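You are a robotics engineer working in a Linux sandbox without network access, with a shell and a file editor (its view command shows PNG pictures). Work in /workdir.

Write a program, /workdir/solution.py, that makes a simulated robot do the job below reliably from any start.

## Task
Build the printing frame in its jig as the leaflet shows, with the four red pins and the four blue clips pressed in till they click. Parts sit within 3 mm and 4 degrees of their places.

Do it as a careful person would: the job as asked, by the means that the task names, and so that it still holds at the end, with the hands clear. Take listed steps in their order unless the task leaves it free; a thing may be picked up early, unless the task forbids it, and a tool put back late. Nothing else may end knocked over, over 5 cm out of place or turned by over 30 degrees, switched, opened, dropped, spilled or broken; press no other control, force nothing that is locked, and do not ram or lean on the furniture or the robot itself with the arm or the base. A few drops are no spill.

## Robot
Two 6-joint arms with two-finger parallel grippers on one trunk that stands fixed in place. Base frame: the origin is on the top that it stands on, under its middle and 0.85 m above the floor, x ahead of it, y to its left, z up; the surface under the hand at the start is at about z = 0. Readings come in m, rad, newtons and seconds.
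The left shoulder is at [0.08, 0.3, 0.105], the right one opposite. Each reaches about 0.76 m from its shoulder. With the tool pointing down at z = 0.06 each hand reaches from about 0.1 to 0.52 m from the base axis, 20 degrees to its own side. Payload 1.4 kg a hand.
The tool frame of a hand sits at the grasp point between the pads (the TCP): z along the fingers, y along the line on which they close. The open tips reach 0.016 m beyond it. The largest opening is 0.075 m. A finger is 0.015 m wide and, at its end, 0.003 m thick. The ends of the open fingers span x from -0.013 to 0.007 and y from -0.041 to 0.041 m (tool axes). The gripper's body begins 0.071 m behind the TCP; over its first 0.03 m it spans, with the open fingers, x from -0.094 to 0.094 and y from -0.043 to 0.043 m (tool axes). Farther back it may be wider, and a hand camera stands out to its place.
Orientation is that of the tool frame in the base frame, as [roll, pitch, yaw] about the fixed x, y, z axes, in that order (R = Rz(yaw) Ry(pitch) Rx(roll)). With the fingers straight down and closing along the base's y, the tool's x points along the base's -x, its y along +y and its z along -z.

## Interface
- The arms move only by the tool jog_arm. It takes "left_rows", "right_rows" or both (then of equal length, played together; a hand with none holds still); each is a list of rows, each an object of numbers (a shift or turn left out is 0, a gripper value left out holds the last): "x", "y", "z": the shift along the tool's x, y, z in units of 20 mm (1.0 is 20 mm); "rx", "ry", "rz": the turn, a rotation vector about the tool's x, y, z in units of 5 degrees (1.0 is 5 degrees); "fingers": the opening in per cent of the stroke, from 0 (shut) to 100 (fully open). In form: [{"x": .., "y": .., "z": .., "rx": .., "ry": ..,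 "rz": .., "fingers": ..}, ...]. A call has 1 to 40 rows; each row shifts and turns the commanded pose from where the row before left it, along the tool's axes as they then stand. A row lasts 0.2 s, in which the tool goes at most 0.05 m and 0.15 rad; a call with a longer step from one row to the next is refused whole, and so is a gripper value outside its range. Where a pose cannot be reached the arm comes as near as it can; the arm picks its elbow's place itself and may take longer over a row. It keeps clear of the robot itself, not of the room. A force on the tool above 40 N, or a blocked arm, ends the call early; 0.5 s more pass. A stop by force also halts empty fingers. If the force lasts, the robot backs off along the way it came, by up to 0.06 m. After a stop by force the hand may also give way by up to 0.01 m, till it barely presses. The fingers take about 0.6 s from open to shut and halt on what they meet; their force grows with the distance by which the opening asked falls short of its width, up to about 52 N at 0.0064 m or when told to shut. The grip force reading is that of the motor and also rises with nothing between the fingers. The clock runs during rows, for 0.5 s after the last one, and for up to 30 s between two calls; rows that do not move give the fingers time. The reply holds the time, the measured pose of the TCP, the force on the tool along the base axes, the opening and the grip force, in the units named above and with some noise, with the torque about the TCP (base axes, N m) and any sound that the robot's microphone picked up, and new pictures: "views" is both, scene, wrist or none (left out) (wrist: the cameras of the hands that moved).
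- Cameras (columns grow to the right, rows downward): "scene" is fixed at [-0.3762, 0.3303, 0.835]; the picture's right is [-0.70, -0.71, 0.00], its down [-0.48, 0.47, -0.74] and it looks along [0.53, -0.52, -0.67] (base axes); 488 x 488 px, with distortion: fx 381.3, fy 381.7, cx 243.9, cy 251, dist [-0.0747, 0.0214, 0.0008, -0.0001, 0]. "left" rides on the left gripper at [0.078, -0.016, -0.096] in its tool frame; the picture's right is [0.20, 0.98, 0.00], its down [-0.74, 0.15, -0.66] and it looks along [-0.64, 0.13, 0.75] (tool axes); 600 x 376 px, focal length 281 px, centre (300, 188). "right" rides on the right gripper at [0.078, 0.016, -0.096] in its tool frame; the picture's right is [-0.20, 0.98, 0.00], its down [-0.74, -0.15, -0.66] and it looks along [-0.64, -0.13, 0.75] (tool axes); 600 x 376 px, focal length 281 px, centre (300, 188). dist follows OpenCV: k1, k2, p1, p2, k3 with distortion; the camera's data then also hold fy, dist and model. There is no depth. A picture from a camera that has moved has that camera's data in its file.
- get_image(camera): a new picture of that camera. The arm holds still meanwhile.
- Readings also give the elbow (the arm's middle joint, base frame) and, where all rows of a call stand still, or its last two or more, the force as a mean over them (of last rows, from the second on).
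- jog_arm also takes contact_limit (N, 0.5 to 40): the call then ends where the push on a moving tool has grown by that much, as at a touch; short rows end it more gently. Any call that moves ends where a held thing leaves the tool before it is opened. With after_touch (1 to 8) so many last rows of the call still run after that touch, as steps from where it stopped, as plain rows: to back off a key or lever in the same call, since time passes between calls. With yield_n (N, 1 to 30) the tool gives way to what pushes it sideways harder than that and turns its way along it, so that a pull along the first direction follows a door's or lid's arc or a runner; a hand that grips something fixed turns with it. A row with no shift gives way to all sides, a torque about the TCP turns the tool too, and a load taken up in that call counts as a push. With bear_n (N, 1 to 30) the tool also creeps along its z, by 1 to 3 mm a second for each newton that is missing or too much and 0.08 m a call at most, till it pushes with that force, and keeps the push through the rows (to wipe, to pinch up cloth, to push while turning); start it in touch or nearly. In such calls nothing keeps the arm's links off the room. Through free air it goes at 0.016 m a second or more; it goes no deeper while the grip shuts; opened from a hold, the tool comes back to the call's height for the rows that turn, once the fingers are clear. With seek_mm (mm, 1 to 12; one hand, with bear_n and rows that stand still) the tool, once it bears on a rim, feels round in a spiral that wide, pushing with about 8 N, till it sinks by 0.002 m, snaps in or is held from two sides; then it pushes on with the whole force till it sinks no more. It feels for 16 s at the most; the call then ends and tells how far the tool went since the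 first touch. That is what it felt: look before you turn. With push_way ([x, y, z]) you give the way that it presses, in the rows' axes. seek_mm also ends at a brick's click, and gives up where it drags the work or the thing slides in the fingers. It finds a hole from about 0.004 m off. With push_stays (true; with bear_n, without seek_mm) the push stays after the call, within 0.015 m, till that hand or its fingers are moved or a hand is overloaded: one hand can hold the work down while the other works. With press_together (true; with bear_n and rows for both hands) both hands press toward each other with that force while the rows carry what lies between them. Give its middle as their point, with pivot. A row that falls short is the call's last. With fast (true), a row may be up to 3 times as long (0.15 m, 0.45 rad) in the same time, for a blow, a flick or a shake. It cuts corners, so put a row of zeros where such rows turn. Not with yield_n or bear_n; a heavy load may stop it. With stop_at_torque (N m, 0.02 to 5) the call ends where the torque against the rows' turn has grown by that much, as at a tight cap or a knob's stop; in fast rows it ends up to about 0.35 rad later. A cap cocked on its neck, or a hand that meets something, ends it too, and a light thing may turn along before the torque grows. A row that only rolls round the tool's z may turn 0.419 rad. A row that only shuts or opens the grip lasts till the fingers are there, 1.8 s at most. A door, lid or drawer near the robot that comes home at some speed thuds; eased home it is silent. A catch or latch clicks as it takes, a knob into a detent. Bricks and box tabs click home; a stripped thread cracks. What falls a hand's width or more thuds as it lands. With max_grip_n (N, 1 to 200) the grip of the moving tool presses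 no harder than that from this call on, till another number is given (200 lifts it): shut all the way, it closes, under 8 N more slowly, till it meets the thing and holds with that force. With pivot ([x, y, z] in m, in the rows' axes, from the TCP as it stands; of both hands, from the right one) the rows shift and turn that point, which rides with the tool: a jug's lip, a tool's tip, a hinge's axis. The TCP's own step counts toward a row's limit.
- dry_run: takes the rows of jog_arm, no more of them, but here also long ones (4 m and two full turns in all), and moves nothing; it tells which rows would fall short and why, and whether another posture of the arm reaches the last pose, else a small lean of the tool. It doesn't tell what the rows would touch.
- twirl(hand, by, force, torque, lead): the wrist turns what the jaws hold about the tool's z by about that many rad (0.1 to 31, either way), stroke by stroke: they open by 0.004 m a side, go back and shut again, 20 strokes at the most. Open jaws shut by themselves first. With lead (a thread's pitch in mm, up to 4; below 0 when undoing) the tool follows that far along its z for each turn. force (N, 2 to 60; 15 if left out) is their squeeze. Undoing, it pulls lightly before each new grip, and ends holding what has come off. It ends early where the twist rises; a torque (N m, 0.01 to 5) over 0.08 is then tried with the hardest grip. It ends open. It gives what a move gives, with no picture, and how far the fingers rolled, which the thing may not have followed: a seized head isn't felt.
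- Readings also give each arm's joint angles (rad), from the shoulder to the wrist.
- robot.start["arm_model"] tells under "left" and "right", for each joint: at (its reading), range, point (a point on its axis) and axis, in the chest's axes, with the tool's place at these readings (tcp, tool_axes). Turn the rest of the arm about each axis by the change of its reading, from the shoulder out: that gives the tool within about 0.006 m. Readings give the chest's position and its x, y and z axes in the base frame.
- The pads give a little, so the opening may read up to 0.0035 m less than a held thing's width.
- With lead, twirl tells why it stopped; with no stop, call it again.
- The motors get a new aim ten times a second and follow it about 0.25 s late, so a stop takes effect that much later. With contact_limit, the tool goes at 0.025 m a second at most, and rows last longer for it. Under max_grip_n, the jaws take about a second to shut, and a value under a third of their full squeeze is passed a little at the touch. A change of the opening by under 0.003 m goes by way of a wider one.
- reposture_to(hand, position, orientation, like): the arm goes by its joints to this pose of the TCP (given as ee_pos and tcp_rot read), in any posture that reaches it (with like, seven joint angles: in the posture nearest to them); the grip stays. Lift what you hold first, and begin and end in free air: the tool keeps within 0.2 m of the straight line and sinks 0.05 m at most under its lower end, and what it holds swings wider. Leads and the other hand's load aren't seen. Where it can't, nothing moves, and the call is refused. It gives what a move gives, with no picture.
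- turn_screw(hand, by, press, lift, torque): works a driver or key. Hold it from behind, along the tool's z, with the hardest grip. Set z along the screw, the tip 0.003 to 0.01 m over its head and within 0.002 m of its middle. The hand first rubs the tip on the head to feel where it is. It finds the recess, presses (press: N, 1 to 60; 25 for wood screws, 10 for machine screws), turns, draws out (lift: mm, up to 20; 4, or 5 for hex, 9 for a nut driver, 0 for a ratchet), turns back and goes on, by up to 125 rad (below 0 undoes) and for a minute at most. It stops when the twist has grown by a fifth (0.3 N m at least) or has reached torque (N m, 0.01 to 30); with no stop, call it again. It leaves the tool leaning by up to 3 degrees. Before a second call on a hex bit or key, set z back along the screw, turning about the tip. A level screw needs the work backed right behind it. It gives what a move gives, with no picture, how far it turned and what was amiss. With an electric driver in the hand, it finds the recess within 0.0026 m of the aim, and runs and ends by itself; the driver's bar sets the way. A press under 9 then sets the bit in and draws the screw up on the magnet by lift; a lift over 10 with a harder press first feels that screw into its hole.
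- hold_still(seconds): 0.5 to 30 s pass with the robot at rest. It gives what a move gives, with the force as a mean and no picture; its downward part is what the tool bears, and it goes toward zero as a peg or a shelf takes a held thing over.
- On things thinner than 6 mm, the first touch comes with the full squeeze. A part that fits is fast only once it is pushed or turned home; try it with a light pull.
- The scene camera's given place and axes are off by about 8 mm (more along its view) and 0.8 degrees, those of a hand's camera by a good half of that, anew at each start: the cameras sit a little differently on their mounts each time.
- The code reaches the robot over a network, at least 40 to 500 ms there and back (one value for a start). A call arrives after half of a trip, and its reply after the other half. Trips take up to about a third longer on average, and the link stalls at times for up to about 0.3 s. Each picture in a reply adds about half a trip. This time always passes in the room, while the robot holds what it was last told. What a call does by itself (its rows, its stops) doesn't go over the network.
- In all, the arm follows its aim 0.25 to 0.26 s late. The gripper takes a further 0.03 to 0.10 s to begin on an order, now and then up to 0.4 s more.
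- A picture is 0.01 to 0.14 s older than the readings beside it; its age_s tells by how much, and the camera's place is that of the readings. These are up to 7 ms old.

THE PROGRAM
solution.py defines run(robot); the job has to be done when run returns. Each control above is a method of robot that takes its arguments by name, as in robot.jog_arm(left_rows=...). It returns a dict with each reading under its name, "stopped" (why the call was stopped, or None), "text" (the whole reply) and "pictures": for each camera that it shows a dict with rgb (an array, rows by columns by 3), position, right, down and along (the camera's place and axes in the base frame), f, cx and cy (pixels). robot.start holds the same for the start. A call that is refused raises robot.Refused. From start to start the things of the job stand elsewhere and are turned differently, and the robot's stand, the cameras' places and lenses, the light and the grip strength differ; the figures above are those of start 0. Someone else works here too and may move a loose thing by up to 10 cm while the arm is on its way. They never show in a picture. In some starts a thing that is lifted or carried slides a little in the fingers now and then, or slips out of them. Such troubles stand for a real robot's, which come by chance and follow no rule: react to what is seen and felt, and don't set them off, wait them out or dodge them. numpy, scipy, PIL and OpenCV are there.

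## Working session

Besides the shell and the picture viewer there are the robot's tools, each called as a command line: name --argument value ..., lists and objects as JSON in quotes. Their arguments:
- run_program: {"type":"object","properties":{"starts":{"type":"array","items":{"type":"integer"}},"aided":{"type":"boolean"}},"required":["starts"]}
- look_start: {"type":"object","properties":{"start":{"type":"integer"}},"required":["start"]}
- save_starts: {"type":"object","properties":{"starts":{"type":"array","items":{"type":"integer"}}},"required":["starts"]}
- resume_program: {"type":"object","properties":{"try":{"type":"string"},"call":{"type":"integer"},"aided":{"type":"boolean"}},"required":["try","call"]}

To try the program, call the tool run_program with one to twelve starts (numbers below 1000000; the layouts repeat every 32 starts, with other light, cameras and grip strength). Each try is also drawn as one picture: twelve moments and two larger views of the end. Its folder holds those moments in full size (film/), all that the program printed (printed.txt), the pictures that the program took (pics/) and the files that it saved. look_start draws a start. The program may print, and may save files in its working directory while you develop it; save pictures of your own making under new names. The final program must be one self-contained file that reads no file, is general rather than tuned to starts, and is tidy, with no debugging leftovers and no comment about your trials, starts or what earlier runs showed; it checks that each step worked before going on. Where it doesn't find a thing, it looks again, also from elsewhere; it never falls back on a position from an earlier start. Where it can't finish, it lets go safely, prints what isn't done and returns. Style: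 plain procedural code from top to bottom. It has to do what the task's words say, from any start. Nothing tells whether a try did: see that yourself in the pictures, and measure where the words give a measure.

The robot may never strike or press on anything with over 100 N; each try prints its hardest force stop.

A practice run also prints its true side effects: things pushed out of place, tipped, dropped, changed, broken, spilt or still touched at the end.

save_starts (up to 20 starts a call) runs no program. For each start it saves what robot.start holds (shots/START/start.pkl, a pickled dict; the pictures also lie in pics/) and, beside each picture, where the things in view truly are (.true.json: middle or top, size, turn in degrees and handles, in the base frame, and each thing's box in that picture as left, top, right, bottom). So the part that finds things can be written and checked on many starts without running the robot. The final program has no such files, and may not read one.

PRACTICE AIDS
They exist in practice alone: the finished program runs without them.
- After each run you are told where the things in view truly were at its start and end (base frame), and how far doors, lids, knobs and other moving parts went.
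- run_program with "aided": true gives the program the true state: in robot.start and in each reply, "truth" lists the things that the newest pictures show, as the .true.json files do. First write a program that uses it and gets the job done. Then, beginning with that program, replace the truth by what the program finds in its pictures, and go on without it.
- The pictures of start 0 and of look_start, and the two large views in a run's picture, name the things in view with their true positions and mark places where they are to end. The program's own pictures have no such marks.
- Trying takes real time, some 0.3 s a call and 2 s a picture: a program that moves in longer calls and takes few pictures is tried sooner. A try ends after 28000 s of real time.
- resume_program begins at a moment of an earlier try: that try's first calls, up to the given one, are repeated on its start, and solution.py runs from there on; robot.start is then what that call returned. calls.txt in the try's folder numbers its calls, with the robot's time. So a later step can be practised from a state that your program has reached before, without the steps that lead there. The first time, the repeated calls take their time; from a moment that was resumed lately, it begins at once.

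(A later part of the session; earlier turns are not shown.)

```bash
cd /workdir && cat src/32_search* src/35_looking* src/40_survey*
```

```text
# ---------------------------------------------------------------- searching by colour

CELL = 2.5 * MM


def likeness(view, colour):
    """How well each pixel has a colour, from 0 to 1."""
    hue, leeway, palest, deepest, strength = colour
    hsv = cv2.cvtColor(cv2.GaussianBlur(np.float32(view.rgb), (0, 0), 0.55), cv2.COLOR_RGB2HSV)
    off, saturation = np.abs((hsv[..., 0] - hue + 180) % 360 - 180), hsv[..., 1]
    return np.clip(np.min([2 - 1.5 * off / leeway, 0.5 + (saturation - palest) / 0.1,
                           0.5 + (deepest - saturation) / 0.1, saturation * hsv[..., 2] / strength], 0), 0, 1)


def unblocked(view):
    """1 where the picture is not taken up by the hand."""
    height, width = view.rgb.shape[:2]
    pixels = np.stack(np.meshgrid(np.arange(2, width, 5), np.arange(2, height, 5)), -1)
    rays = np.c_[(pixels.reshape(-1, 2) - view.centre) / view.focal, np.ones(pixels.size // 2)]
    blocked = hidden(view.camera[:3, 3], placed(view.camera, rays), view.tool, view.hand, 1.5 * MM)
    return cv2.resize(np.uint8(~blocked).reshape(pixels.shape[:2]), (width, height))


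def unexplained(view, parts):
    """0 where the picture shows one of these parts, else 1."""
    mask = np.ones(view.rgb.shape[:2], np.float32)
    for body in (placed(part.pose, body) for part in parts for body in part.shape.bodies):
        pixels, depth = project(view, body)
        if depth.min() > 0.03:
            cv2.fillConvexPoly(mask, cv2.convexHull(np.int32(pixels)), 0)
    return cv2.erode(mask, np.ones((5, 5)))


def from_above(views, colour, level, area, known=()):
    """A map of the area at this height: toward 1 where the views show the colour other than on known parts,
    -1 where they do not, 0 if unseen."""
    xs, ys = (np.arange(low, high, CELL) for low, high in area.T)
    points = np.stack(np.meshgrid(xs, ys, [level], indexing="ij"), -1)[:, :, 0]
    total, weights = np.zeros(points.shape[:2]), np.full(points.shape[:2], 0.02)
    for view in views:
        pixels, depth = project(view, points)
        steepness = (view.camera[2, 3] - level) / length(points - view.camera[:3, 3])
        weight = sample(view.unblocked, pixels) * in_picture(view, pixels, 1) * (depth > 0.03) * steepness ** 4
        total += weight * (2 * sample(likeness(view, colour) * unexplained(view, known), pixels) - 1)
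        weights += weight
    return np.float32(total / weights)


def patches_like(ground, area, size, fringe, count):
    """The places (score, x, y, yaw) where the map best shows a rectangle of this size with a bare fringe."""
    half = int((length(size) / 2 + fringe) / CELL) + 1
    offsets = np.stack(np.meshgrid(*[np.arange(-half, half + 1) * CELL] * 2, indexing="ij"), -1)
    yaws = np.linspace(0, np.pi, int(np.clip(3 * (size[0] - size[1]) / CELL / 2, 1, 48)), endpoint=False)
    best, turn = np.full(ground.shape, -1, np.float32), np.zeros(ground.shape)
    for yaw in yaws:
        outside = (np.abs(offsets @ flat_pose(0, 0, 0, yaw)[:2, :2]) - np.array(size) / 2).max(-1)
        inner, outer = outside < 0, (outside > CELL) & (outside < CELL + fringe)
        kernel = np.float32(inner / inner.sum() - outer / outer.sum()) / 2
        score = cv2.filter2D(ground, -1, kernel, borderType=cv2.BORDER_CONSTANT)
        best, turn = np.maximum(best, score), np.where(score > best, yaw, turn)
    found = []
    for _ in range(count):
        row, column = np.unravel_index(best.argmax(), best.shape)
        found.append((best[row, column], *(area[0] + CELL * np.array([row, column])), turn[row, column]))
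        along = 0.4 * (size[0] - size[1]) / CELL * np.array([np.sin(found[-1][3]), np.cos(found[-1][3])])
        ends = [tuple(np.rint((column, row) + side * along).astype(int).tolist()) for side in (1, -1)]
        cv2.line(best, *ends, -1, int(1.3 * size[1] / CELL))
    return found


def best_views(views, part, count):
    """The views of one arm that show most of a part, and largest."""
    points = placed(part.pose, 0.8 * part.shape.corners + 0.2 * part.shape.corners.mean(0))
    worth = []
    for view in views:
        pixels, depth = project(view, points)
        shown = sample(view.unblocked, pixels[None])[0] * in_picture(view, pixels, 3) * (depth > 0.03)
        steepness = view.camera[2, 3] / length(points - view.camera[:3, 3])
        worth.append((shown * steepness / length(points - view.camera[:3, 3])).mean())
    ranked = [views[k] for k in np.argsort(worth)[::-1] if worth[k] > max(0.3, 0.35 * max(worth))]
    return [view for view in ranked if view.side == ranked[0].side][:count]


def ways_to_lie(kind, x, y, yaw, ground):
    """Poses in which a part may lie round this point of the map, the likely ones first."""
    turns = {"long bar": [(0, 0), (0, np.pi)], "short bar": [(0, 0), (0, np.pi)],
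             "clip": [(0, 0), (25 * DEG, 0), (-25 * DEG, 0)],
             "pin": [(0, 0), (np.pi, 0)] + [(roll * DEG, k * np.pi / 4) for roll in (85, 50) for k in range(8)]}.get(kind, [(0, 0)])
    shape, poses = SHAPES[kind], []
    for roll, spin in turns:
        frame = flat_pose(0, 0, 0, yaw + spin) @ pose(turn=(roll, 0, 0))
        frame[:2, 3] = np.array([x, y]) - placed(frame, (0, 0, 27 * MM) if kind == "pin" else shape.middle)[:2]
        poses.append(raised(frame, ground - lowest(frame, shape.corners)))
    return poses


def overlap(one, other):
    """Whether two parts would take up the same room."""
    points = placed(inverse(other.pose) @ one.pose, 0.7 * one.shape.corners + 0.3 * one.shape.middle)
    points = np.vstack([points, (points + points[::-1]) / 2, (points + points.mean(0)) / 2])
    return any((points @ walls[:, :3].T + walls[:, 3]).max(1).min() < -2 * MM for walls in other.shape.solids)


def is_good(seen, quality=0.6, hits=15):
    return seen.quality > quality and seen.hits > hits


def tidied(kind, frame):
    """A roll that is too small to be measured is taken as none. A pin's x is taken level, as it is round."""
    if kind != "pin":
        roll, top = np.arcsin(frame[2, 1]), np.array([0, 0, SHAPES[kind].middle[2] * 1.6])
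        return frame @ pose(top, (-roll, 0, 0)) @ pose(-top) if abs(roll) < 4 * DEG and kind != "mesh" else frame
    axis, head = frame[:3, 2], placed(frame, (0, 0, 27 * MM))
    lean = pose(turn=(tilt_of(frame), 0, 0)) if tilt_of(frame) > 4 * DEG else np.eye(4)
    return pose(head, (0, 0, np.arctan2(axis[0], -axis[1]) * (tilt_of(frame) > 4 * DEG))) @ lean @ pose((0, 0, -27 * MM))


def best_fit(kind, views, guesses, doubt, reach, others, enough=0.85):
    """The best fit from several guesses. The two likeliest are fitted anew, a bar also shifted along itself or turned."""
    fits, changes = [], [(0, 0)]
    if "bar" in kind:
        changes += [(9, 0), (-9, 0), (0, 6), (0, -6), (20, 0), (-20, 0), (33, 0), (-33, 0)]
    for _ in range(2):
        for guess in guesses:
            fits.append(fit(SHAPES[kind], views, guess, doubt, reach, others))
            if fits[-1].quality > enough:
                return fits[-1]
        likely = [seen.pose for seen in sorted(fits, key=lambda seen: -seen.hits)[:2] if seen.hits > 6]
        guesses = [frame @ flat_pose(shift * MM, 0, 0, turn * DEG) for shift, turn in changes for frame in likely]
    return max(fits, key=lambda seen: seen.quality)


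def locate(kind, views, guesses, others):
    """The best fit to all the views, begun from each of the first few alone."""
    fits, doubt = [], KINDS[kind].doubt
    for view in views[:3]:
        fits.append(fit(SHAPES[kind], views, best_fit(kind, [view], guesses, doubt, 9, others).pose, doubt, 9, others))
        if fits[-1].quality > 0.8:
            break
    return max(fits, key=lambda seen: seen.quality, default=None)


def find_parts(job, views, kind, grounds):
    """New parts of a kind that the views show lying at about these heights, the surest first."""
    facts, others, spots, found = KINDS[kind], [job.jig, *job.parts], [], []
    support = widened(np.maximum(relief(others), BOARD), 4)
    same_colour = [part for part in job.parts if KINDS[part.kind].colour == facts.colour]
    for ground, level in itertools.product(grounds, facts.levels):
        colours = from_above(views, facts.colour, ground + level, WORK_AREA, same_colour)
        spots += [(*spot, ground) for spot in patches_like(colours, WORK_AREA, facts.patch, 6 * MM, 2 * facts.count + 4)]
    for score, x, y, yaw, ground in sorted(spots, reverse=True):
        alike = stock(job, kind) + [part for quality, part in found if quality > 0.8]
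        if score < 0.2 or job.arms[0].walls[cells(np.array([x, y]))] > 0.04 or any(
                length(middle(part)[:2] - (x, y)) < 15 * MM for part in alike):
            continue
        guesses = ways_to_lie(kind, x, y, yaw, ground)
        if clash(support, guesses[0], SHAPES[kind].skin) > -10 * MM:
            seen = locate(kind, best_views(views, new_part(kind, guesses[0]), 4), guesses, others)
            if seen and is_good(seen) and clash(support, seen.pose, SHAPES[kind].skin) > -7 * MM:
                found.append((seen.quality, new_part(kind, tidied(kind, seen.pose))))
    kept = []
    for _, part in sorted(found, key=lambda f: -f[0]):
        if not any(overlap(part, other) for other in kept + others):
            kept.append(part)
    return kept


def board_heights(views):
    """A map of the ground, which is raised where the green boards lie."""
    green = cv2.morphologyEx(np.uint8(from_above(views, GREEN, BOARD, WORK_AREA) > 0.2), cv2.MORPH_OPEN, np.ones((3, 3)))
    green = cv2.morphologyEx(green, cv2.MORPH_CLOSE, np.ones((19, 19)))
    return cv2.resize(np.float32(green * BOARD), MAP_X.shape[::-1], interpolation=cv2.INTER_NEAREST)
# ---------------------------------------------------------------- looking

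def camera_on(arm, errors):
    return nudged(arm.mount, errors[MOUNT])


def aim_view(arm, view):
    """Gives a view the poses that follow from the arm's calibration as it now stands."""
    view.tool = true_tool(arm, arm.errors, view.readings, view.way)
    view.camera = view.tool @ camera_on(arm, arm.errors)
    return view


def developed(view):
    """Marks where a view shows the hand, and smooths the picture and takes out its colour cast, as the hand is grey."""
    view.unblocked = unblocked(view)
    grey = np.median(view.rgb[cv2.erode(1 - view.unblocked, np.ones((41, 41))) > 0] + 3.0, axis=0)
    view.rgb = cv2.convertScaleAbs(cv2.GaussianBlur(view.rgb * np.clip(grey.mean() / grey, 0.85, 1.15), (0, 0), 0.6))
    return view


def look(arm):
    """The picture that came with the last move, or else a new one."""
    if arm.picture is None:
        send(arm, [], picture=True)
    picture, arm.picture = arm.picture, None
    hand = [walls_of(points) for points in finger_parts(arm.gap) + [box_corners(HAND_BODY[0])]]
    return developed(aim_view(arm, SimpleNamespace(
        rgb=picture["rgb"], focal=picture["f"], centre=np.array([picture["cx"], picture["cy"]]) - 0.5,
        side=arm.side, readings=arm.readings, way=arm.way, hand=hand)))


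def viewpoints(arm, target, distances, above_centre=0.3):
    """Reachable tool poses that show the target above the fingers, their angles and the sight's slant."""
    slants = [(0, 0)] + [(slant * DEG, side) for slant in (15, 30, 45, 58) for side in np.arange(12) * np.pi / 6]
    grid = np.array([(*s, spin, d) for s in slants for spin in np.arange(18) * np.pi / 9 for d in distances])
    slant, side, spin, distance = grid.T
    sight = Rotation.from_euler("ZYZ", np.c_[side, np.pi - slant, spin])
    cameras = np.tile(np.eye(4), (len(grid), 1, 1))
    cameras[:, :3, :3] = (sight * Rotation.from_rotvec((-above_centre, 0, 0))).as_matrix()
    cameras[:, :3, 3] = target - sight.apply((0, 0, 1)) * distance[:, None]
    tools = cameras @ inverse(camera_on(arm, arm.errors))
    angles = angles_for(arm, tools)
    good = (joint_room(arm, angles) > 0.06) & (np.abs(angles[:, 4] - np.pi / 2) < 0.8) & (tools[:, 2, 2] < -0.4)
    good[good] = clash(np.maximum(widened(arm.walls, 25), CLEAR_HEIGHT), tools[good], bulk(arm)) < 0
    good &= ~crowds(arm, tools)
    if not good.any():
        raise Stuck(f"the {arm.name} arm has no place to look from")
    return tools[good], angles[good], slant[good]


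def sight_worth(cameras, points):
    """How well each camera pose shows each point past the shut fingers: 1 from straight above and near."""
    rays = points - cameras[..., None, :3, 3]
    across, down, depth = np.moveaxis(rays @ cameras[..., :3, :3], -1, 0)
    across, down = np.abs(across) / np.maximum(depth, 0.01), down / np.maximum(depth, 0.01)
    shown = (across < 1) & (np.abs(down) < 0.6) & (across > 0.62 * down + 0.17)
    return shown * (rays[..., 2] / length(rays)) ** 2 * np.minimum(1, 0.3 / length(rays)) ** 2


def look_at(arm, target, distance, avoid=()):
    """Looks at a point from as steeply above as the arm can, and from elsewhere than the views to avoid."""
    tools, angles, slant = viewpoints(arm, target, distance * np.array([0.75, 1, 1.2, 1.5, 2]))
    eyes = (tools @ camera_on(arm, arm.errors))[:, :3, 3]
    cost = slant + 2 * np.abs(np.log(length(eyes - target) / distance)) + 0.1 * length(angles - angles_of(arm))
    for view in avoid:
        cost += 1.5 * np.exp(-(length(eyes - view.camera[:3, 3]) / (0.4 * distance)) ** 2)
    travel(arm, tools[cost.argmin()], opening=0 if arm.load is None else None, picture=True)
    return look(arm)


# ---------------------------------------------------------------- calibration on the jig

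def camera_slopes(arm, view):
    """How the view's camera moves, in its own axes, for one spread of each error."""
    def camera(errors):
        return true_tool(arm, errors, view.readings, view.way) @ camera_on(arm, errors)
    here = camera(arm.errors)
    return np.array([between(here, camera(arm.errors + step)) for step in np.diag(ERROR_SPREAD) * 0.01]).T / 0.01


def carried_over(frame):
    """Turns a small step in the axes of a pose's parent into the same step in the pose's axes."""
    back = frame[:3, :3].T
    return np.block([[back, back @ np.cross(frame[:3, 3], np.eye(3))], [np.zeros((3, 3)), back]])


def adjust(arm, sightings, jig, jig_doubt):
    """Fits the arm's errors, and the jig's place on the table, to all the arm's sightings of the jig."""
    noise = np.diag(np.array([0.3, 0.3, 0.3, 1.2, 1.2, 1.2]) ** 2) * 1e-6
    for _ in range(3):
        information = np.eye(33)
        pull = np.r_[(USUAL_ERRORS - arm.errors) / ERROR_SPREAD, 0, 0, 0]
        for view, seen, certainty in sightings:
            expected = inverse(aim_view(arm, view).camera) @ jig.pose
            carry = carried_over(expected)
            slope = np.c_[-carry @ camera_slopes(arm, view), np.eye(6)[:, [0, 1, 5]] * jig_doubt]
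            weight = np.linalg.inv(np.linalg.inv(certainty / 4 + np.eye(6)) + carry @ noise @ carry.T)
            misfit = between(expected, seen)
            if len(sightings) > 3:
                weight /= 1 + misfit @ weight @ misfit / 40
            information += slope.T @ weight @ slope
            pull += slope.T @ weight @ misfit
        step = np.linalg.solve(information, pull)
        arm.errors = arm.errors + step[:30] * ERROR_SPREAD
        jig.pose = nudged(jig.pose, np.eye(6)[:, [0, 1, 5]] @ (step[30:] * jig_doubt))


def plate_guesses(views, count):
    area = np.array([(0.02, -0.65), (0.62, 0.35)])
    found = patches_like(from_above(views, BROWN, PLATE * MM, area), area, (0.29, 0.23), 12 * MM, count)
    return [flat_pose(x, y, 0, yaw) for score, x, y, yaw in found if score > 0.2]


def sight_jig(view, guess):
    """The jig's pose in a view of an arm that may still be far off, or None."""
    doubt, best = np.array([0.015, 0.015, 0.015, 0.06, 0.06, 0.08]), None
    starts = [guess] + [nudged(g, (0, 0, 0, 0, 0, np.pi * (g[:3, 0] @ guess[:3, 0] < 0))) for g in plate_guesses([view], 1)]
    for start, reach in itertools.product(starts, (0, 12, 30)):
        rough = fit(SHAPES["plate"], [view], start, doubt, reach).pose if reach else start
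        seen = fit(SHAPES["jig"], [view], rough, doubt, 8)
        if best is None or seen.hits > best.hits:
            best = seen
        if best.quality > 0.8:
            break
    return best if best.quality > 0.6 and best.hits > 90 else None


def find_jig(job, arm):
    views = []
    for x, y in 2 * [(0.3, -0.17), (0.3, -0.3), (0.3, -0.05)]:
        views.append(look_at(arm, np.array([x, y, 0]), 0.33, views))
        for guess in plate_guesses(views, 2):
            seen = sight_jig(views[-1], guess)
            if seen:
                job.jig = job.work = new_part("jig", flat_pose(*seen.pose[:2, 3], 0, yaw_of(seen.pose)))
                return
    raise Stuck("the jig was not found")


def calibrate(job, arm, jig_doubt):
    """Looks at the jig from postures that differ as much as can be, and fits the arm's errors to what it sees."""
    sightings, postures = [], [angles_of(arm)]
    stops = np.array([body.mean(0) for body in SHAPES["jig"].bodies[:-1]])
    for _ in range(16):
        tools, angles, slant = viewpoints(arm, job.jig.pose[:3, 3], (0.24, 0.28, 0.32, 0.37), 0.25)
        shown = (sight_worth(tools @ camera_on(arm, arm.errors), placed(job.jig.pose, stops)) > 0).sum(1)
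        fresh = np.min([length((angles - posture) * (1, 1, 1, 2, 2, 0.7)) for posture in postures], 0)
        best = np.argmax(fresh - 0.4 * np.clip(9 - shown, 0, None) - 3 * np.clip(slant - 46 * DEG, 0, None))
        postures.append(angles[best])
        travel(arm, tools[best], opening=0, picture=True)
        view = look(arm)
        seen = sight_jig(view, job.jig.pose)
        if seen:
            sightings.append((view, inverse(view.camera) @ seen.pose, seen.information))
            adjust(arm, sightings, job.jig, jig_doubt)
        if len(sightings) == 8:
            return [aim_view(arm, view) for view, _, _ in sightings]
    raise Stuck(f"the {arm.name} arm could not be calibrated on the jig")
# ---------------------------------------------------------------- finding the parts

SPOTS = np.array([(x, y, 0.02) for x in np.arange(0.04, 0.7, 0.03) for y in np.arange(-0.82, 0.4, 0.03)
                  if 0.1 < np.hypot(x - FOOT[0], abs(y) - FOOT[1]) < 0.66])
GROUNDS = np.array([4, 18, 38]) * MM
NEARNESS = np.exp(-(length(SPOTS[:, None] - SPOTS) / 0.06) ** 2) / 12


def stock(job, kind):
    return [part for part in job.parts if part.kind == kind]


def loose(job, kind):
    return [part for part in stock(job, kind) if not part.seat]


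def lacking(job, kind):
    return KINDS[kind].count - len(stock(job, kind))


def nearer_arm(job, point):
    return job.arms[int(point[1] > 0)]


def look_down_on(job, point, distance, avoid=()):
    arm = nearer_arm(job, point)
    make_way(job, arm)
    return look_at(arm, point, distance, avoid)


def look_over(job, wants, arm=None):
    """Takes the picture that shows most of the spots that are still wanted, and lowers their wants."""
    focus, wanted = (NEARNESS @ wants).argmax(), wants.copy()
    wants *= 1 - 3 * NEARNESS[focus]
    arm = arm or nearer_arm(job, SPOTS[focus])
    foot = np.array([FOOT[0], FOOT[1] * arm.side, 0])
    target = foot + (SPOTS[focus] - foot) * max(1, 0.22 / length(SPOTS[focus] - foot))
    tools, angles, _ = viewpoints(arm, target, (0.22, 0.28, 0.34, 0.42))
    worth = sight_worth(tools @ camera_on(arm, arm.errors), SPOTS)
    best = np.argmax(worth @ wanted * (1 - 0.04 * length(angles - angles_of(arm))))
    np.minimum(wants, wanted * (1 - 0.8 * worth[best]), out=wants)
    make_way(job, arm)
    travel(arm, tools[best], opening=0, picture=True)
    return look(arm)


def open_spots(job):
    return 1.0 * (job.arms[0].walls[cells(SPOTS)] < 0)


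def survey(job):
    """Calibrates each arm, has it look over its side of the table, and notes the parts and the boards."""
    right, left = job.arms
    park(left)
    find_jig(job, right)
    right.walls = left.walls = walls_round(job.jig.pose[:2, 3])
    views = []
    for arm in job.arms:
        make_way(job, arm)
        views += calibrate(job, arm, np.array([0.05, 0.05, 0.2]) * (arm is right))
        wants = open_spots(job) * ((SPOTS[:, 1] > 0) == (arm is left))
        wants *= np.prod([1 - 0.6 * sight_worth(view.camera, SPOTS) for view in views], 0)
        while (NEARNESS @ wants).max() > 0.2:
            with contextlib.suppress(Stuck):
                views.append(look_over(job, wants, arm))
    job.ground = board_heights(views)
    for kind in KINDS:
        job.parts += find_parts(job, views, kind, GROUNDS[:1])[:lacking(job, kind)]
    search(job, KINDS)


def confirm(job, view, hint):
    """Takes up a part that one picture seems to show, if another from elsewhere bears it out."""
    pair = [view, look_down_on(job, middle(hint), 0.14 + hint.shape.size, [view])]
    job.parts += [part for part in find_parts(job, pair, hint.kind, GROUNDS)
                  if length(middle(part) - middle(hint)) < 0.05][:min(1, lacking(job, hint.kind))]


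def search(job, kinds):
    """Looks for the missing parts of these kinds: first where one was last known, then all over the table."""
    wants = open_spots(job)
    if job.last_loss is not None:
        wants *= 1 + 8 * np.exp(-(length(SPOTS[:, :2] - job.last_loss) / 0.14) ** 2)
    while any(lacking(job, kind) for kind in kinds) and (NEARNESS @ wants).max() > 0.08:
        with contextlib.suppress(Stuck):
            view = look_over(job, wants)
            for kind in (kind for kind in kinds if lacking(job, kind)):
                for hint in find_parts(job, [view], kind, GROUNDS)[:lacking(job, kind)]:
                    confirm(job, view, hint)
    job.last_loss = None
```

```bash
cd /workdir && cat src/50_plans*
```

```text
# ---------------------------------------------------------------- choosing grasps and goals

HOVER, LET_GO_GAP, EMPTY_GAP, DETOUR = 45 * MM, 8 * MM, 4 * MM, 6.0


def pinch(point, spin, tilt, depth):
    """The tool's pose in a part's frame when the pads close on a point with the tips that far beyond it."""
    pad_middle = np.array([2.35 - depth / 3, 0, TIP / MM - depth]) * MM
    return flat_pose(*np.multiply(point, MM), spin * DEG) @ pose(turn=(0, np.pi + tilt * DEG, 0)) @ pose(-pad_middle)


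def grasp_table(pinches, depths, tilts, skews=(0,)):
    """All grasps that follow from (point, spin, width, cost), less deep or less open at a further cost.

    A skewed grasp comes down across the part, which the closing fingers then turn into the pose that is held.
    """
    rows = []
    for (point, spin, width, cost), tilt, skew, depth, extra in itertools.product(pinches, tilts, skews, depths, (16, 8)):
        opening = (width + 14 * abs(np.sin(skew * DEG))) / np.cos(skew * DEG) + extra
        if opening < STROKE / MM + 2:
            rows.append((pinch(point, spin + skew, tilt, depth), pinch(point, spin, tilt, depth), width * MM,
                         min(opening * MM, STROKE), cost + abs(skew) / 15 + 0.8 * (depth < max(depths)) + 0.6 * (extra < 16)))
    return SimpleNamespace(**dict(zip(("pose", "held", "width", "opening", "cost"), map(np.array, zip(*rows)))))


def either_way(*angles):
    return sorted({sign * angle for angle in angles for sign in (1, -1)}, key=abs)


def bar_pinches(places, best):
    return [((x * side, 0, 12), spin, 30, abs(x - best) / 20) for x in places for spin, side in ((0, -1), (180, 1))]


def clip_pinches(places):
    return ([((x, 0, 5), spin, 22, abs(x) / 18) for x in places for spin in (0, 180)]
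            + [((0, 0, 5), spin, 60, 1.5) for spin in (90, 270)])


# For each kind: the usual grasps, and those for a part that none of these can take.
TILTS, STEEP_TILTS = either_way(0, 10, 20, 28, 35), either_way(0, 15, 28, 35, 41, 49, 57)
MESH_PINCHES = [((x, 0, 10), spin, 12, 0) for x in (97, -97) for spin in (90, -90)]
PIN_PINCHES = [((0, 0, 27.5), spin, 18, 0) for spin in range(0, 360, 30)]
GRASPS = {
    "long bar": [grasp_table(bar_pinches(either_way(0, 22, 45), 0), (6, 2), TILTS),
                 grasp_table(bar_pinches(either_way(0, 30, 60), 0), (6, 2), STEEP_TILTS, either_way(0, 12, 25))],
    "short bar": [grasp_table(bar_pinches((44, 20, 0, -25), 44), (6, 2), TILTS),
                  grasp_table(bar_pinches(either_way(0, 30, 60), 0), (6, 2), STEEP_TILTS, either_way(0, 12, 25))],
    "mesh": [grasp_table(MESH_PINCHES, (4, 2), TILTS), grasp_table(MESH_PINCHES, (4, 2), STEEP_TILTS, either_way(0, 12))],
    "clip": [grasp_table(clip_pinches([0]), (3, 1), TILTS),
             grasp_table(clip_pinches(either_way(0, 18)), (3, 1), STEEP_TILTS, either_way(0, 10, 22, 34, 45, 55))],
    "pin": [grasp_table(PIN_PINCHES, (4.5, 2.5), TILTS + either_way(*range(40, 155, 5))),
            grasp_table(PIN_PINCHES[3::6], (4.5, 2.5), either_way(*range(0, 181, 10)), either_way(10, 20, 30))]}
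SAME_TURNED = {"long bar": 1, "short bar": 1, "mesh": 2, "clip": 2, "pin": 18}


def way_in(steps, leeway, depth, catch=0):
    """The steps (x, y, z, pitch) from its goal through which a part goes in, how far off and how high
    it may then be, and how far above its seat it rests until it is pressed."""
    return SimpleNamespace(steps=[pose(np.multiply(step[:3], MM), (0, step[3] * DEG, 0)) for step in steps],
                           leeway=leeway * MM, depth=depth * MM, catch=catch * MM)


# A short bar dips one end between the long bars, slides up to that one, and then lowers the other end.
WAYS_IN = {"long bar": way_in([(0, 0, 13, 0), (0, 0, -3, 0)], 2.8, 5),
           "short bar": way_in([(3, -2, 17, -3.5), (3, -2, 9, -3.5), (-2.5, -2, 9, -3.5), (-2.5, -2, 3, 0),
                                (0, 0, 2, 0), (0, 0, -1.5, 0)], 2.5, 5),
           "pin": way_in([(0, 0, 17.5, 0), (0, 0, -3, 0)], 4, 6, catch=8.5),
           "mesh": way_in([(0, 0, 7.5, 0), (0, 0, -2, 0)], 2.2, 2.2),
           "clip": way_in([(0, 0, 11, 0), (0, 0, -2, 0)], 2.2, 4.5, catch=2)}


def backed_off(tools, distance):
    """Tool poses moved as nearly straight up as the plane of the pads allows."""
    result, way = tools.copy(), (0, 0, 1) - tools[..., :3, 1] * tools[..., 2:3, 1]
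    result[..., :3, 3] += distance * way / (length(way)[..., None] + 1e-9)
    return result


def room_round(job, part):
    """Maps of what the hand must not touch when it handles this part, and of what it had better keep off."""
    solid = np.maximum(relief([job.jig] + [other for other in job.parts if other is not part]), job.arms[0].walls)
    ground = np.maximum(solid, job.ground)
    return SimpleNamespace(hard=widened(solid, 1), soft=widened(ground, 3) + 1.5 * MM, ground=ground)


def pose_costs(arm, tools, gaps, room, leeway=0.0):
    """How awkward each tool pose is: endless where the arm cannot get there or the hand would hit something."""
    shape, gaps = tools.shape[:-2], np.broadcast_to(gaps, tools.shape[:-2]).ravel()
    tools = tools.reshape(-1, 4, 4)
    angles = angles_for(arm, tools)
    margin = np.minimum(joint_room(arm, angles), joint_room(arm, angles_for(arm, backed_off(tools, HOVER))) + 0.03)
    tilt = np.arccos(np.clip(-tools[:, 2, 2], -1, 1))
    slant = np.arccos(tools[:, 2, :3] @ arm.mount[:3, 3] / length(arm.mount[:3, 3]))
    costs, possible = np.full(len(tools), np.inf), np.flatnonzero((margin > 0.05) & (tilt < 62 * DEG) & ~crowds(arm, tools))
    for some in np.array_split(possible, len(possible) // 1000 + 1):
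        skin = hand_skin(gaps[some])
        free = clash(room.hard, tools[some], skin) < leeway
        some, skin = some[free], skin[free]
        costs[some] = (0.3 * np.clip(clash(room.soft, tools[some], skin) / MM, 0, 10) + 0.06 / margin[some]
                       + 3 * tilt[some] ** 2 + 5 * np.clip(slant[some] - 0.7, 0, None) ** 2 + 0.1 * angles[some, 5] ** 2)
    return costs.reshape(shape)


def plan_costs(arm, grasps, starts, goals, room):
    """For each start pose and each grasp: the cost of picking the part up so and taking it to the best goal."""
    costs = pose_costs(arm, starts[:, None] @ grasps.pose, grasps.opening, room) + grasps.cost
    usable = np.isfinite(costs).any(0)
    ends = np.array([goal.pose for goal in goals])[:, None] @ grasps.held[usable]
    placing = pose_costs(arm, ends, grasps.width[usable] + LET_GO_GAP, room)
    costs[:, usable] += np.min([row * (1.5 if goal.seat else 0.5) + goal.cost for row, goal in zip(placing, goals)], 0)
    return costs


def seat_goals(seat):
    """The poses in which a part may be let go in a seat."""
    turns = np.arange(SAME_TURNED[seat.kind]) * 2 * np.pi / SAME_TURNED[seat.kind]
    offsets = [seat.offset @ flat_pose(0, 0, WAYS_IN[seat.kind].catch, turn) for turn in turns]
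    return [SimpleNamespace(pose=seat.base.pose @ offset, seat=seat, offset=offset, cost=0.0) for offset in offsets]


def resting_places(job, part, room, count=12):
    """Poses in which the part could lie free and flat near the jig: where it is now, and elsewhere well spread."""
    low, high = -widened(-room.ground, 24), widened(room.ground, 24)
    taken = widened(relief([other for other in job.parts if other is not part]), 24) > 0
    near = (MAP_X > 0.1) & (MAP_X < job.jig.pose[0, 3] + 0.2) & (np.abs(MAP_Y - job.jig.pose[1, 3]) < 0.42)
    flat = ((high - low < MM) & (high < (PLATE + 1) * MM) & near & ~taken)[::15, ::15]
    places = np.column_stack([values[::15, ::15][flat] for values in (MAP_X, MAP_Y, high)])
    lying = pose(turn=(np.pi / 2 * (part.kind == "pin"), 0, 0)) @ pose(-part.shape.middle)
    lying = raised(lying, -lowest(lying, part.shape.corners))
    frames = np.array([pose(place) for place in places]).reshape(-1, 1, 4, 4) @ [
        flat_pose(0, 0, 0, turn * DEG) @ lying for turn in range(0, 360, 15)]
    free = clash(widened(room.ground, 5), frames, part.shape.skin[::3]) < 0.5 * MM
    chosen, worth = [], free.mean(1) * (1 - length(places - middle(part)))
    for _ in range(min(count, len(places))):
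        chosen.append(worth.argmax())
        worth = np.minimum(worth, 6 * length(places - places[chosen[-1]]))
    return frames[chosen][free[chosen]]


def station_goals(job, part, seat, room):
    """Places to put a part down on the way, from which another grasp or the other arm gets it into its seat.
    A pin that stands on its head is let go leaning, so that it tips onto its side; a clip may be let go on one end."""
    rests, goals = resting_places(job, part, room), []
    if not len(rests):
        return goals
    onward = np.min([plan_costs(arm, GRASPS[part.kind][0], rests, seat_goals(seat), room).min(1) for arm in job.arms], 0)
    leans = [(0, 0), (0, 12), (0, -12)] if part.kind == "clip" else [(18 * (part.pose[2, 2] < -0.5), 0)]
    for roll, pitch in leans:
        leaning = rests @ pose(turn=(roll * DEG, pitch * DEG, 0))
        leaning[:, 2, 3] += lowest(rests, part.shape.corners) - lowest(leaning, part.shape.corners)
        goals += [SimpleNamespace(pose=rest, seat=None, cost=DETOUR + min(cost, 30) + abs(pitch) / 4)
                  for rest, cost in zip(leaning, onward)]
    return goals


def best_grasp(arms, part, grasps, goals, room):
    """The cost, arm and grasp that are best for taking a part to one of the goals. Failures shuffle the choice."""
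    costs = np.array([plan_costs(arm, grasps, part.pose[None], goals, room)[0] for arm in arms])
    costs += [0.3 * length(np.nan_to_num(angles_for(arm, part.pose @ grasps.pose) - angles_of(arm))) for arm in arms]
    costs += min(part.failures, 3) * np.random.default_rng(part.failures).random(len(grasps.cost))
    which, number = np.unravel_index(costs.argmin(), costs.shape)
    return costs.min(), arms[which], SimpleNamespace(**{key: values[number] for key, values in vars(grasps).items()})


def choose_part(job, parts, seats):
    """The loose part that suits the first seat best, given that the others are needed for the other seats."""
    if not parts:
        raise Stuck(f"no loose {seats[0].kind} was found")
    rooms = [room_round(job, part) for part in parts]
    costs = np.array([[best_grasp(job.arms, part, GRASPS[part.kind][0], seat_goals(seat), room)[0]
                       for part, room in zip(parts, rooms)] for seat in seats[:len(parts)]])
    costs = np.minimum(costs, 25)
    costs[0] += [4 * part.failures - 50 * near_seat(part, seats[0]) for part in parts]
    return parts[linear_sum_assignment(costs)[1][0]]


def plan(job, part, seat, arms):
    """The arm, grasp and goals for taking a part into a seat, by way of a station if that is better."""
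    room, goals = room_round(job, part), seat_goals(seat)
    usual, unusual = GRASPS[part.kind]
    cost, arm, grasp = best_grasp(arms, part, usual, goals, room)
    if cost > DETOUR + 4:
        goals += station_goals(job, part, seat, room)
        cost, arm, grasp = best_grasp(arms, part, usual, goals, room)
    if cost > 3 * DETOUR:
        cost, arm, grasp = min((cost, arm, grasp), best_grasp(arms, part, unusual, goals, room), key=lambda best: best[0])
    if not np.isfinite(cost):
        raise Stuck(f"no way to grasp the {part.kind} was found")
    return SimpleNamespace(arm=arm, grasp=grasp, goals=goals, room=room, cost=cost)


def best_goal(job, arm, seat, course):
    """The best goal for the part as it really sits in the fingers."""
    def costs(goals):
        tools = np.array([goal.pose for goal in goals]) @ inverse(arm.grip)
        placing = pose_costs(arm, tools, arm.gap + LET_GO_GAP, course.room, 2.5 * MM)
        placing += 0.02 * length(np.nan_to_num(angles_for(arm, tools) - angles_of(arm)))
        return [cost * (1.5 if goal.seat else 0.5) + goal.cost for cost, goal in zip(placing, goals)]
    goals = course.goals
    if min(costs(goals)) > course.cost + DETOUR:
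        goals = seat_goals(seat) + station_goals(job, arm.load, seat, course.room)
    if not np.isfinite(min(costs(goals))):
        raise Stuck(f"the {arm.load.kind} cannot be set down as it is held")
    return goals[np.argmin(costs(goals))]


# ---------------------------------------------------------------- the seats

def new_seat(kind, base, offset):
    """A place for a part: a pose in the frame of the jig or of the bar that takes it."""
    return SimpleNamespace(kind=kind, base=base, offset=offset)


def seat_pose(seat):
    return seat.base.pose @ seat.offset


def near_seat(part, seat):
    return length(middle(part) - placed(seat_pose(seat), part.shape.middle)) < 25 * MM


def pinned_frame(job):
    """The frame as one body, where its bars were last seen. Its parts take their poses from it."""
    in_jig, bars = inverse(job.jig.pose), [stock(job, kind) for kind in ("short bar", "long bar")]
    x, y = (np.mean([(in_jig @ bar.pose)[k, 3] for bar in bars[k]]) for k in (0, 1))
    yaw = np.mean([np.arctan(np.tan(yaw_of(in_jig @ bar.pose))) for bar in bars[1]])
    frame = new_part("frame", job.jig.pose @ flat_pose(x, y, 0, yaw))
    for part in (part for kind in IN_FRAME for part in stock(job, kind)):
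        part.pose = min((frame.pose @ place for place in PLACES[part.kind]), key=lambda p: length((p - part.pose)[:3, 3]))
    return frame


def seats_for(job, kind):
    """The seats for a kind of part as the frame now stands, in the order in which they are filled."""
    if kind == "long bar":
        seats = [new_seat(kind, job.jig, place) for place in PLACES[kind]]
    elif kind == "short bar":
        holes = np.vstack([placed(inverse(job.jig.pose) @ bar.pose, [(x * MM, 0, 0) for x in (-115, 115)])
                           for bar in stock(job, "long bar")])
        seats = []
        for side in (1, -1):
            first, last = sorted(holes[holes[:, 0] * side > 0], key=lambda hole: hole[1] * side)
            frame = flat_pose(*(first + last)[:2] / 2, PLATE * MM, np.arctan2(*(last - first)[1::-1]))
            seats.append(new_seat(kind, job.jig, frame))
    elif kind == "pin":
        seats = [new_seat(kind, bar, pose((x * MM, 0, 2 * MM))) for bar in stock(job, "short bar") for x in (-85, 85)]
    else:
        job.work = pinned_frame(job)
        seats = [new_seat(kind, job.work, place) for place in PLACES[kind]]
    return sorted(seats, key=lambda seat: seat_pose(seat)[1, 3] - 0.3 * seat_pose(seat)[0, 3])
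```

```bash
cd /workdir && cat src/60_handling* src/80_run*
```

```text
# ---------------------------------------------------------------- measuring at close range

def others_than(job, part):
    return [other for other in [job.jig, *job.parts]
            if other is not part and not (part.kind == "frame" and other.kind in IN_FRAME)]


def refit(job, view, part, guess, doubt, reaches=(7, 16, 35), enough=0.8):
    """Fits a part near where it is thought to be, casting wider if need be."""
    fits = []
    for reach in reaches:
        fits.append(best_fit(part.kind, [view], [guess], doubt * max(1, reach / 10), reach, others_than(job, part), enough - 0.1))
        if fits[-1].quality > enough:
            break
    return max(fits, key=lambda seen: seen.quality)


def anchor(job, view):
    """Corrects a view's poses by where it shows the work, and returns what takes them back to the arm's."""
    seen = refit(job, view, job.work, job.work.pose, np.array([1.5, 1.5, 1.5, 5, 5, 5]) * 1e-3, (6, 12), 0.7)
    drift = seen.pose @ inverse(job.work.pose) if is_good(seen, 0.45, 40) else np.eye(4)
    view.tool, view.camera = inverse(drift) @ view.tool, inverse(drift) @ view.camera
    return drift


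def measure_grip(job, arm, view):
    """Notes how the load sits in the fingers. It lies flat between the pads, but may slide or swing along them."""
    if arm.gap < EMPTY_GAP:
        raise Stuck(f"the {arm.load.kind} has slipped out of the fingers")
    slip = between(np.eye(4), arm.grip @ inverse(arm.planned_grip)) * (1, 0, 1, 0, 1, 0)
    guess = nudged(np.eye(4), slip) @ arm.planned_grip
    doubt = carried_over(guess) * (2.5 * MM, 1 * MM, 2.5 * MM, 0.005 if "bar" in arm.load.kind else 0.03, 0.08, 0.02)
    seen = refit(job, view, arm.load, view.tool @ guess, doubt, enough=0.65)
    if is_good(seen, 0.42, 7):
        arm.grip = inverse(view.tool) @ seen.pose
    arm.load.pose = view.tool @ arm.grip


def lose(job, part):
    """Gives up a part's pose, so that it will be searched for."""
    job.parts[:] = [other for other in job.parts if other is not part]
    job.last_loss = middle(part)[:2]


def sits(kind, place, frame):
    """Whether a part with this pose has gone into its place."""
    corners = SHAPES[kind].corners if kind != "pin" else np.array([(0, 0, 2), (0, 0, 27)]) * MM
    turns = np.arange(SAME_TURNED[kind]) * 2 * np.pi / SAME_TURNED[kind]
    shifts = min((placed(inverse(place) @ frame @ flat_pose(0, 0, 0, turn), corners) - corners for turn in turns),
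                 key=lambda shifts: length(shifts).max())
    way = WAYS_IN[kind]
    return np.abs(shifts[:, :2]).max() < way.leeway and -way.depth - way.catch < shifts[:, 2].min() <= shifts[:, 2].max() < way.depth


# ---------------------------------------------------------------- picking up

def pick(job, part, seat):
    """Looks at a part from just above, grasps it, lifts it and measures it in the fingers."""
    course = plan(job, part, seat, job.arms)
    arm = course.arm
    make_way(job, arm)
    for _ in range(3):
        travel(arm, backed_off(part.pose @ course.grasp.pose, HOVER), opening=course.grasp.opening, picture=True)
        seen = refit(job, look(arm), part, part.pose, np.r_[3 * MM, 3 * MM, 2 * MM, 0.6 * KINDS[part.kind].doubt[3:]])
        if not is_good(seen):
            lose(job, part)
            raise Stuck(f"the {part.kind} is no longer where it was")
        part.pose = tidied(part.kind, seen.pose)
        course = plan(job, part, seat, [arm])
        tool = part.pose @ course.grasp.pose
        if miss(arm, backed_off(tool, HOVER)) < 12 * MM:
            break
    else:
        travel(arm, backed_off(tool, HOVER))
    higher, above = backed_off(tool, 32 * MM), backed_off(tool, 18 * MM)
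    arrive(arm, above, line(arm, tool_of(arm), higher) + line(arm, higher, above), 4 * MM, opening=course.grasp.opening)
    arrive(arm, tool, line(arm, tool_of(arm), tool, 5 * MM), 3.5 * MM, free=False)
    send(arm, [], opening=0)
    if abs(arm.gap - course.grasp.width) > 5 * MM:
        raise Stuck(f"the fingers missed the {part.kind}")
    arm.load, arm.picked_at, arm.planned_grip = part, tool_of(arm), inverse(course.grasp.held)
    arm.grip, part.seat = inverse(tool_of(arm)) @ tool @ arm.planned_grip, None
    drive(arm, line(arm, tool_of(arm), backed_off(tool, 35 * MM), 6 * MM), picture=True)
    measure_grip(job, arm, look(arm))
    return course


# ---------------------------------------------------------------- putting down

def sight_goal(job, arm, goal):
    """Measures the load and its seat in one picture, and returns the goal's pose as this arm has it."""
    view = look(arm)
    measure_grip(job, arm, view)
    drift = anchor(job, view)
    arm.load.pose, base = view.tool @ arm.grip, goal.seat.base
    if base is not job.work:
        seen = refit(job, view, base, base.pose, np.array([1.2, 1.2, 0.3, 3, 2, 8]) * 1e-3, (4, 8), 0.7)
        if is_good(seen, 0.5) and length(between(base.pose, seen.pose)[:3]) < 5 * MM:
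            base.pose = levelled(seen.pose, base.pose[2, 3])
            return drift @ seen.pose @ goal.offset
    return drift @ base.pose @ goal.offset


def line_up(job, arm, goal, step):
    """Brings the load to this step from its goal, with a look from close by. Returns the goal's pose."""
    for _ in range(4):
        place = sight_goal(job, arm, goal)
        tool = place @ step @ inverse(arm.grip)
        if miss(arm, tool) < 3 * MM:
            break
        drive(arm, line(arm, tool_of(arm), tool, 6 * MM), picture=True)
    settle(arm, tool, 0.7 * MM, 8)
    return place


def let_go(arm):
    """Opens the fingers a little and lifts them clear, with a picture."""
    if arm.load:
        arm.load.pose, arm.load = tool_of(arm) @ arm.grip, None
    send(arm, [], opening=arm.gap + LET_GO_GAP + 3 * MM)
    drive(arm, line(arm, tool_of(arm), backed_off(tool_of(arm), HOVER), 8 * MM), picture=True)


def put_down(job, arm, goal):
    """Takes the load to a free place and lowers it there."""
    travel(arm, raised(goal.pose, 15 * MM) @ inverse(arm.grip), picture=True)
    measure_grip(job, arm, look(arm))
    drive(arm, line(arm, tool_of(arm), raised(goal.pose, -1 * MM) @ inverse(arm.grip), 4 * MM), free=False)


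def put_in(job, arm, goal):
    """Takes the load to its seat and lowers it until it is seen to have gone in.
    Each further try allows for the last one's miss, and aims a little elsewhere."""
    kind, allowance = arm.load.kind, np.zeros(2)
    way = WAYS_IN[kind]
    travel(arm, raised(goal.pose @ way.steps[0], 14 * MM) @ inverse(arm.grip), picture=True)
    for attempt in range(8):
        aside = flat_pose(*allowance + 0.2 * MM * attempt * np.array([np.cos(2.4 * attempt), np.sin(2.4 * attempt)]), 0)
        place = line_up(job, arm, goal, aside @ way.steps[0])
        tools = [tool_of(arm)] + [place @ aside @ step @ inverse(arm.grip) for step in way.steps[1:]]
        with contextlib.suppress(Stuck):
            drive(arm, sum((line(arm, *pair, 2.5 * MM) for pair in zip(tools, tools[1:])), []), free=False, picture=True)
        place = sight_goal(job, arm, goal)
        held = tool_of(arm) @ arm.grip
        if sits(kind, place, held):
            return
        allowance = np.clip(allowance - 0.4 * between(place, held)[:2], -1.5 * MM, 1.5 * MM)
        lift = (place @ way.steps[0])[2, 3] + 6 * MM - lowest(held, SHAPES[kind].corners)
        drive(arm, line(arm, tool_of(arm), raised(tool_of(arm), max(lift, 6 * MM)), 4 * MM), picture=True)
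    raise Stuck(f"the {kind} does not go into its place")


def check_seat(job, view, part, seat):
    """Measures a part that has been let go, and notes whether it sits in its seat."""
    anchor(job, view)
    seen = refit(job, view, part, part.pose, np.array([2, 2, 3, 30, 30, 20]) * 1e-3)
    part.seat, place = None, seat_pose(seat)
    if is_good(seen, 0.5):
        part.pose = seen.pose
        if sits(part.kind, raised(place, WAYS_IN[part.kind].catch), part.pose):
            part.seat, part.home = seat, not WAYS_IN[part.kind].catch
    if part.seat and seat.base is job.jig:
        seen = refit(job, view, part, levelled(part.pose, place[2, 3]), np.array([2, 2, 0.2, 1, 1, 20]) * 1e-3, (4,))
        part.pose = levelled(seen.pose, place[2, 3])


# ---------------------------------------------------------------- pressing

HELD_FORCES, FORCES = (10, 16, 20, 24), (12, 18, 22, 26, 30, 34, 38)
PRESSES = np.array([flat_pose(0, 0, 0, spin * DEG) @ pose(turn=(0, np.pi + tilt * DEG, 0))
                    @ pose((np.clip(tilt / 2, -5, 5) * MM - 2.35 * MM, 0, -TIP - 0.5 * MM))
                    for spin in range(0, 360, 15) for tilt in (0, 6, -6, 12, -12, 20, -20, 28, -28)])


def bearing(arm, angles):
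    """How far the aim has to lie beyond these angles for each newton that the fingertips press down."""
    frames = links(arm, angles)
    return -jacobian(frames, placed(frames[-1], (2.35 * MM, 0, TIP)))[2] / STIFFNESS


def top_of(part):
    return pose(placed(part.pose, (0, 0, part.shape.corners[:, 2].max())))


def plan_press(job, part):
    """The arm, and the tool's pose from the part's top, that suit pressing best."""
    room, options, shuffle = room_round(job, part), [], np.random.default_rng(part.failures)
    for arm in job.arms:
        tools = top_of(part) @ PRESSES
        for cost, angles, press_pose in zip(pose_costs(arm, tools, 0.0, room), angles_for(arm, tools), PRESSES):
            if np.isfinite(cost) and joint_room(arm, angles + (push := 30 * bearing(arm, angles))) > 0.03:
                cost += (length(push[3:]) / 0.12) ** 2 + 1.5 * arm.parked + 0.15 * length(angles - angles_of(arm))
                cost += min(part.failures, 2) * shuffle.random()
                options.append((cost, arm, press_pose))
    if not options:
        raise Stuck(f"no way to press the {part.kind} was found")
    return min(options, key=lambda option: option[0])[1:]


def heard(job, sound):
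    return sum(arm.sounds.count(sound) for arm in job.arms)


def has_clicked(job):
    return heard(job, "snap") > job.clicks


def bear_down(job, arm, forces):
    """Pushes down with each force in turn until there is a click, and eases off."""
    touching, per_newton = arm.aim, bearing(arm, angles_of(arm))
    with contextlib.suppress(Stuck):
        for force in forces:
            if not has_clicked(job):
                send(arm, list(np.linspace(arm.aim, touching + force * per_newton, 3)[1:]), rest=2)
        send(arm, list(np.linspace(arm.aim, touching + 3 * per_newton, 5)[1:]))


def press(job, part, seat):
    """Presses a part with the shut fingertips. If it stays high without a click, it has to be put in anew."""
    arm, press_pose = plan_press(job, part)
    make_way(job, arm)
    travel(arm, raised(top_of(part) @ press_pose, 16 * MM), opening=0, picture=True)
    tool = anchor(job, look(arm)) @ top_of(part) @ press_pose
    settle(arm, raised(tool, 6 * MM), 1.2 * MM, 4)
    drive(arm, line(arm, tool_of(arm), raised(tool, -3 * MM), 3 * MM), free=False)
    bear_down(job, arm, FORCES)
    drive(arm, line(arm, tool_of(arm), raised(tool, HOVER), 6 * MM), free=False, picture=not has_clicked(job))
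    if not has_clicked(job):
        check_seat(job, look(arm), part, seat)
        if middle(part)[2] - placed(seat_pose(seat), part.shape.middle)[2] > 5 * MM:
            part.seat = None
        raise Stuck(f"the {part.kind} did not click")
# ---------------------------------------------------------------- the job

def new_job(robot):
    """work is what the next part goes into, clicks counts those of the parts that are known to be home."""
    job = SimpleNamespace(arms=[new_arm(robot, name) for name in ("right", "left")], jig=None, work=None, parts=[],
                          ground=None, last_loss=None, clicks=0)
    for arm in job.arms:
        arm.walls = walls_round((0.25, -0.3))
    return job


def free_hands(job):
    """After a mishap: puts back what a hand still holds, and lifts the hands clear."""
    for arm in job.arms:
        if arm.load:
            send(arm, [], opening=0)
        if arm.load and arm.gap < EMPTY_GAP:
            arm.load.pose = tool_of(arm) @ arm.grip
            lose(job, arm.load)
            arm.load = None
        if arm.load:
            travel(arm, backed_off(arm.picked_at, 30 * MM))
            drive(arm, line(arm, tool_of(arm), raised(arm.picked_at, 0.5 * MM), 5 * MM), free=False)
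            let_go(arm)
        elif not arm.parked and lowest(tool_of(arm), bulk(arm)) < 50 * MM:
            let_go(arm)


def move_part(job, part, seat):
    """Takes a loose part into its seat, or else to a place from which that can be done."""
    course = pick(job, part, seat)
    arm = course.arm
    goal = best_goal(job, arm, seat, course)
    (put_in if goal.seat else put_down)(job, arm, goal)
    upright = tool_of(arm)[2, 2] < -np.cos(23 * DEG) and abs(course.grasp.held[0, 3]) < 8 * MM
    if goal.seat and WAYS_IN[part.kind].catch and upright:
        bear_down(job, arm, HELD_FORCES)
    let_go(arm)
    if goal.seat and part.kind != "mesh" and not has_clicked(job):
        check_seat(job, look(arm), part, seat)


def fill_seat(job, seats):
    """Gets a part home in the first of these seats, trying anew after mishaps."""
    seat, part, mishap, vain_searches = seats[0], None, None, 0
    for _ in range(16):
        if vain_searches == 2:
            break
        try:
            free_hands(job)
            if part and near_seat(part, seat) and has_clicked(job):
                part.pose, part.seat, part.home, job.clicks = seat_pose(seat), seat, True, heard(job, "snap")
            if not any(part is other for other in job.parts):
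                if job.last_loss is not None or not loose(job, seat.kind):
                    search(job, [seat.kind])
                    vain_searches += not loose(job, seat.kind)
                part = choose_part(job, loose(job, seat.kind), seats)
            if near_seat(part, seat) and not part.seat:
                check_seat(job, look_down_on(job, middle(part), 0.13 + part.shape.size), part, seat)
                part.failures += not part.seat
            if part.home:
                return
            if part.seat:
                press(job, part, seat)
            else:
                move_part(job, part, seat)
        except (Stuck, job.arms[0].robot.Refused) as trouble:
            mishap = trouble
            if part:
                part.failures += 1
                part = part if part.seat or near_seat(part, seat) else None
    raise Stuck(mishap or f"the {seat.kind} does not stay in its place")


def press_again(job):
    """If a pin or clip was heard to pop out, presses them in turn until as many have clicked anew."""
    pressed = [(part, part.seat) for part in stock(job, "clip") + stock(job, "pin")]
    for part, seat in 2 * pressed:
        job.clicks = heard(job, "snap")
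        if job.clicks - heard(job, "pop") < len(pressed):
            with contextlib.suppress(Stuck):
                press(job, part, seat)
    if heard(job, "snap") - heard(job, "pop") < len(pressed):
        raise Stuck("a pin or clip has come undone")


def run(robot):
    job = new_job(robot)
    try:
        survey(job)
        for kind in PLACES:
            seats = seats_for(job, kind)
            for first in range(len(seats)):
                fill_seat(job, seats[first:])
        press_again(job)
    except (Stuck, robot.Refused) as trouble:
        print("Gave up:", trouble)
    finish(job)


def finish(job):
    """Lets go, takes the hands clear, and tells what is left undone."""
    for step, subject in [(free_hands, job)] + [(park, arm) for arm in job.arms]:
        try:
            step(subject)
        except (Stuck, job.arms[0].robot.Refused) as trouble:
            print("The hands may not be clear:", trouble)
    undone = {kind: KINDS[kind].count - sum(part.home for part in stock(job, kind)) for kind in PLACES}
    print("Not fitted: " + ", ".join(f"{count} x {kind}" for kind, count in undone.items() if count)
          if any(undone.values()) else "The frame is built.")
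```

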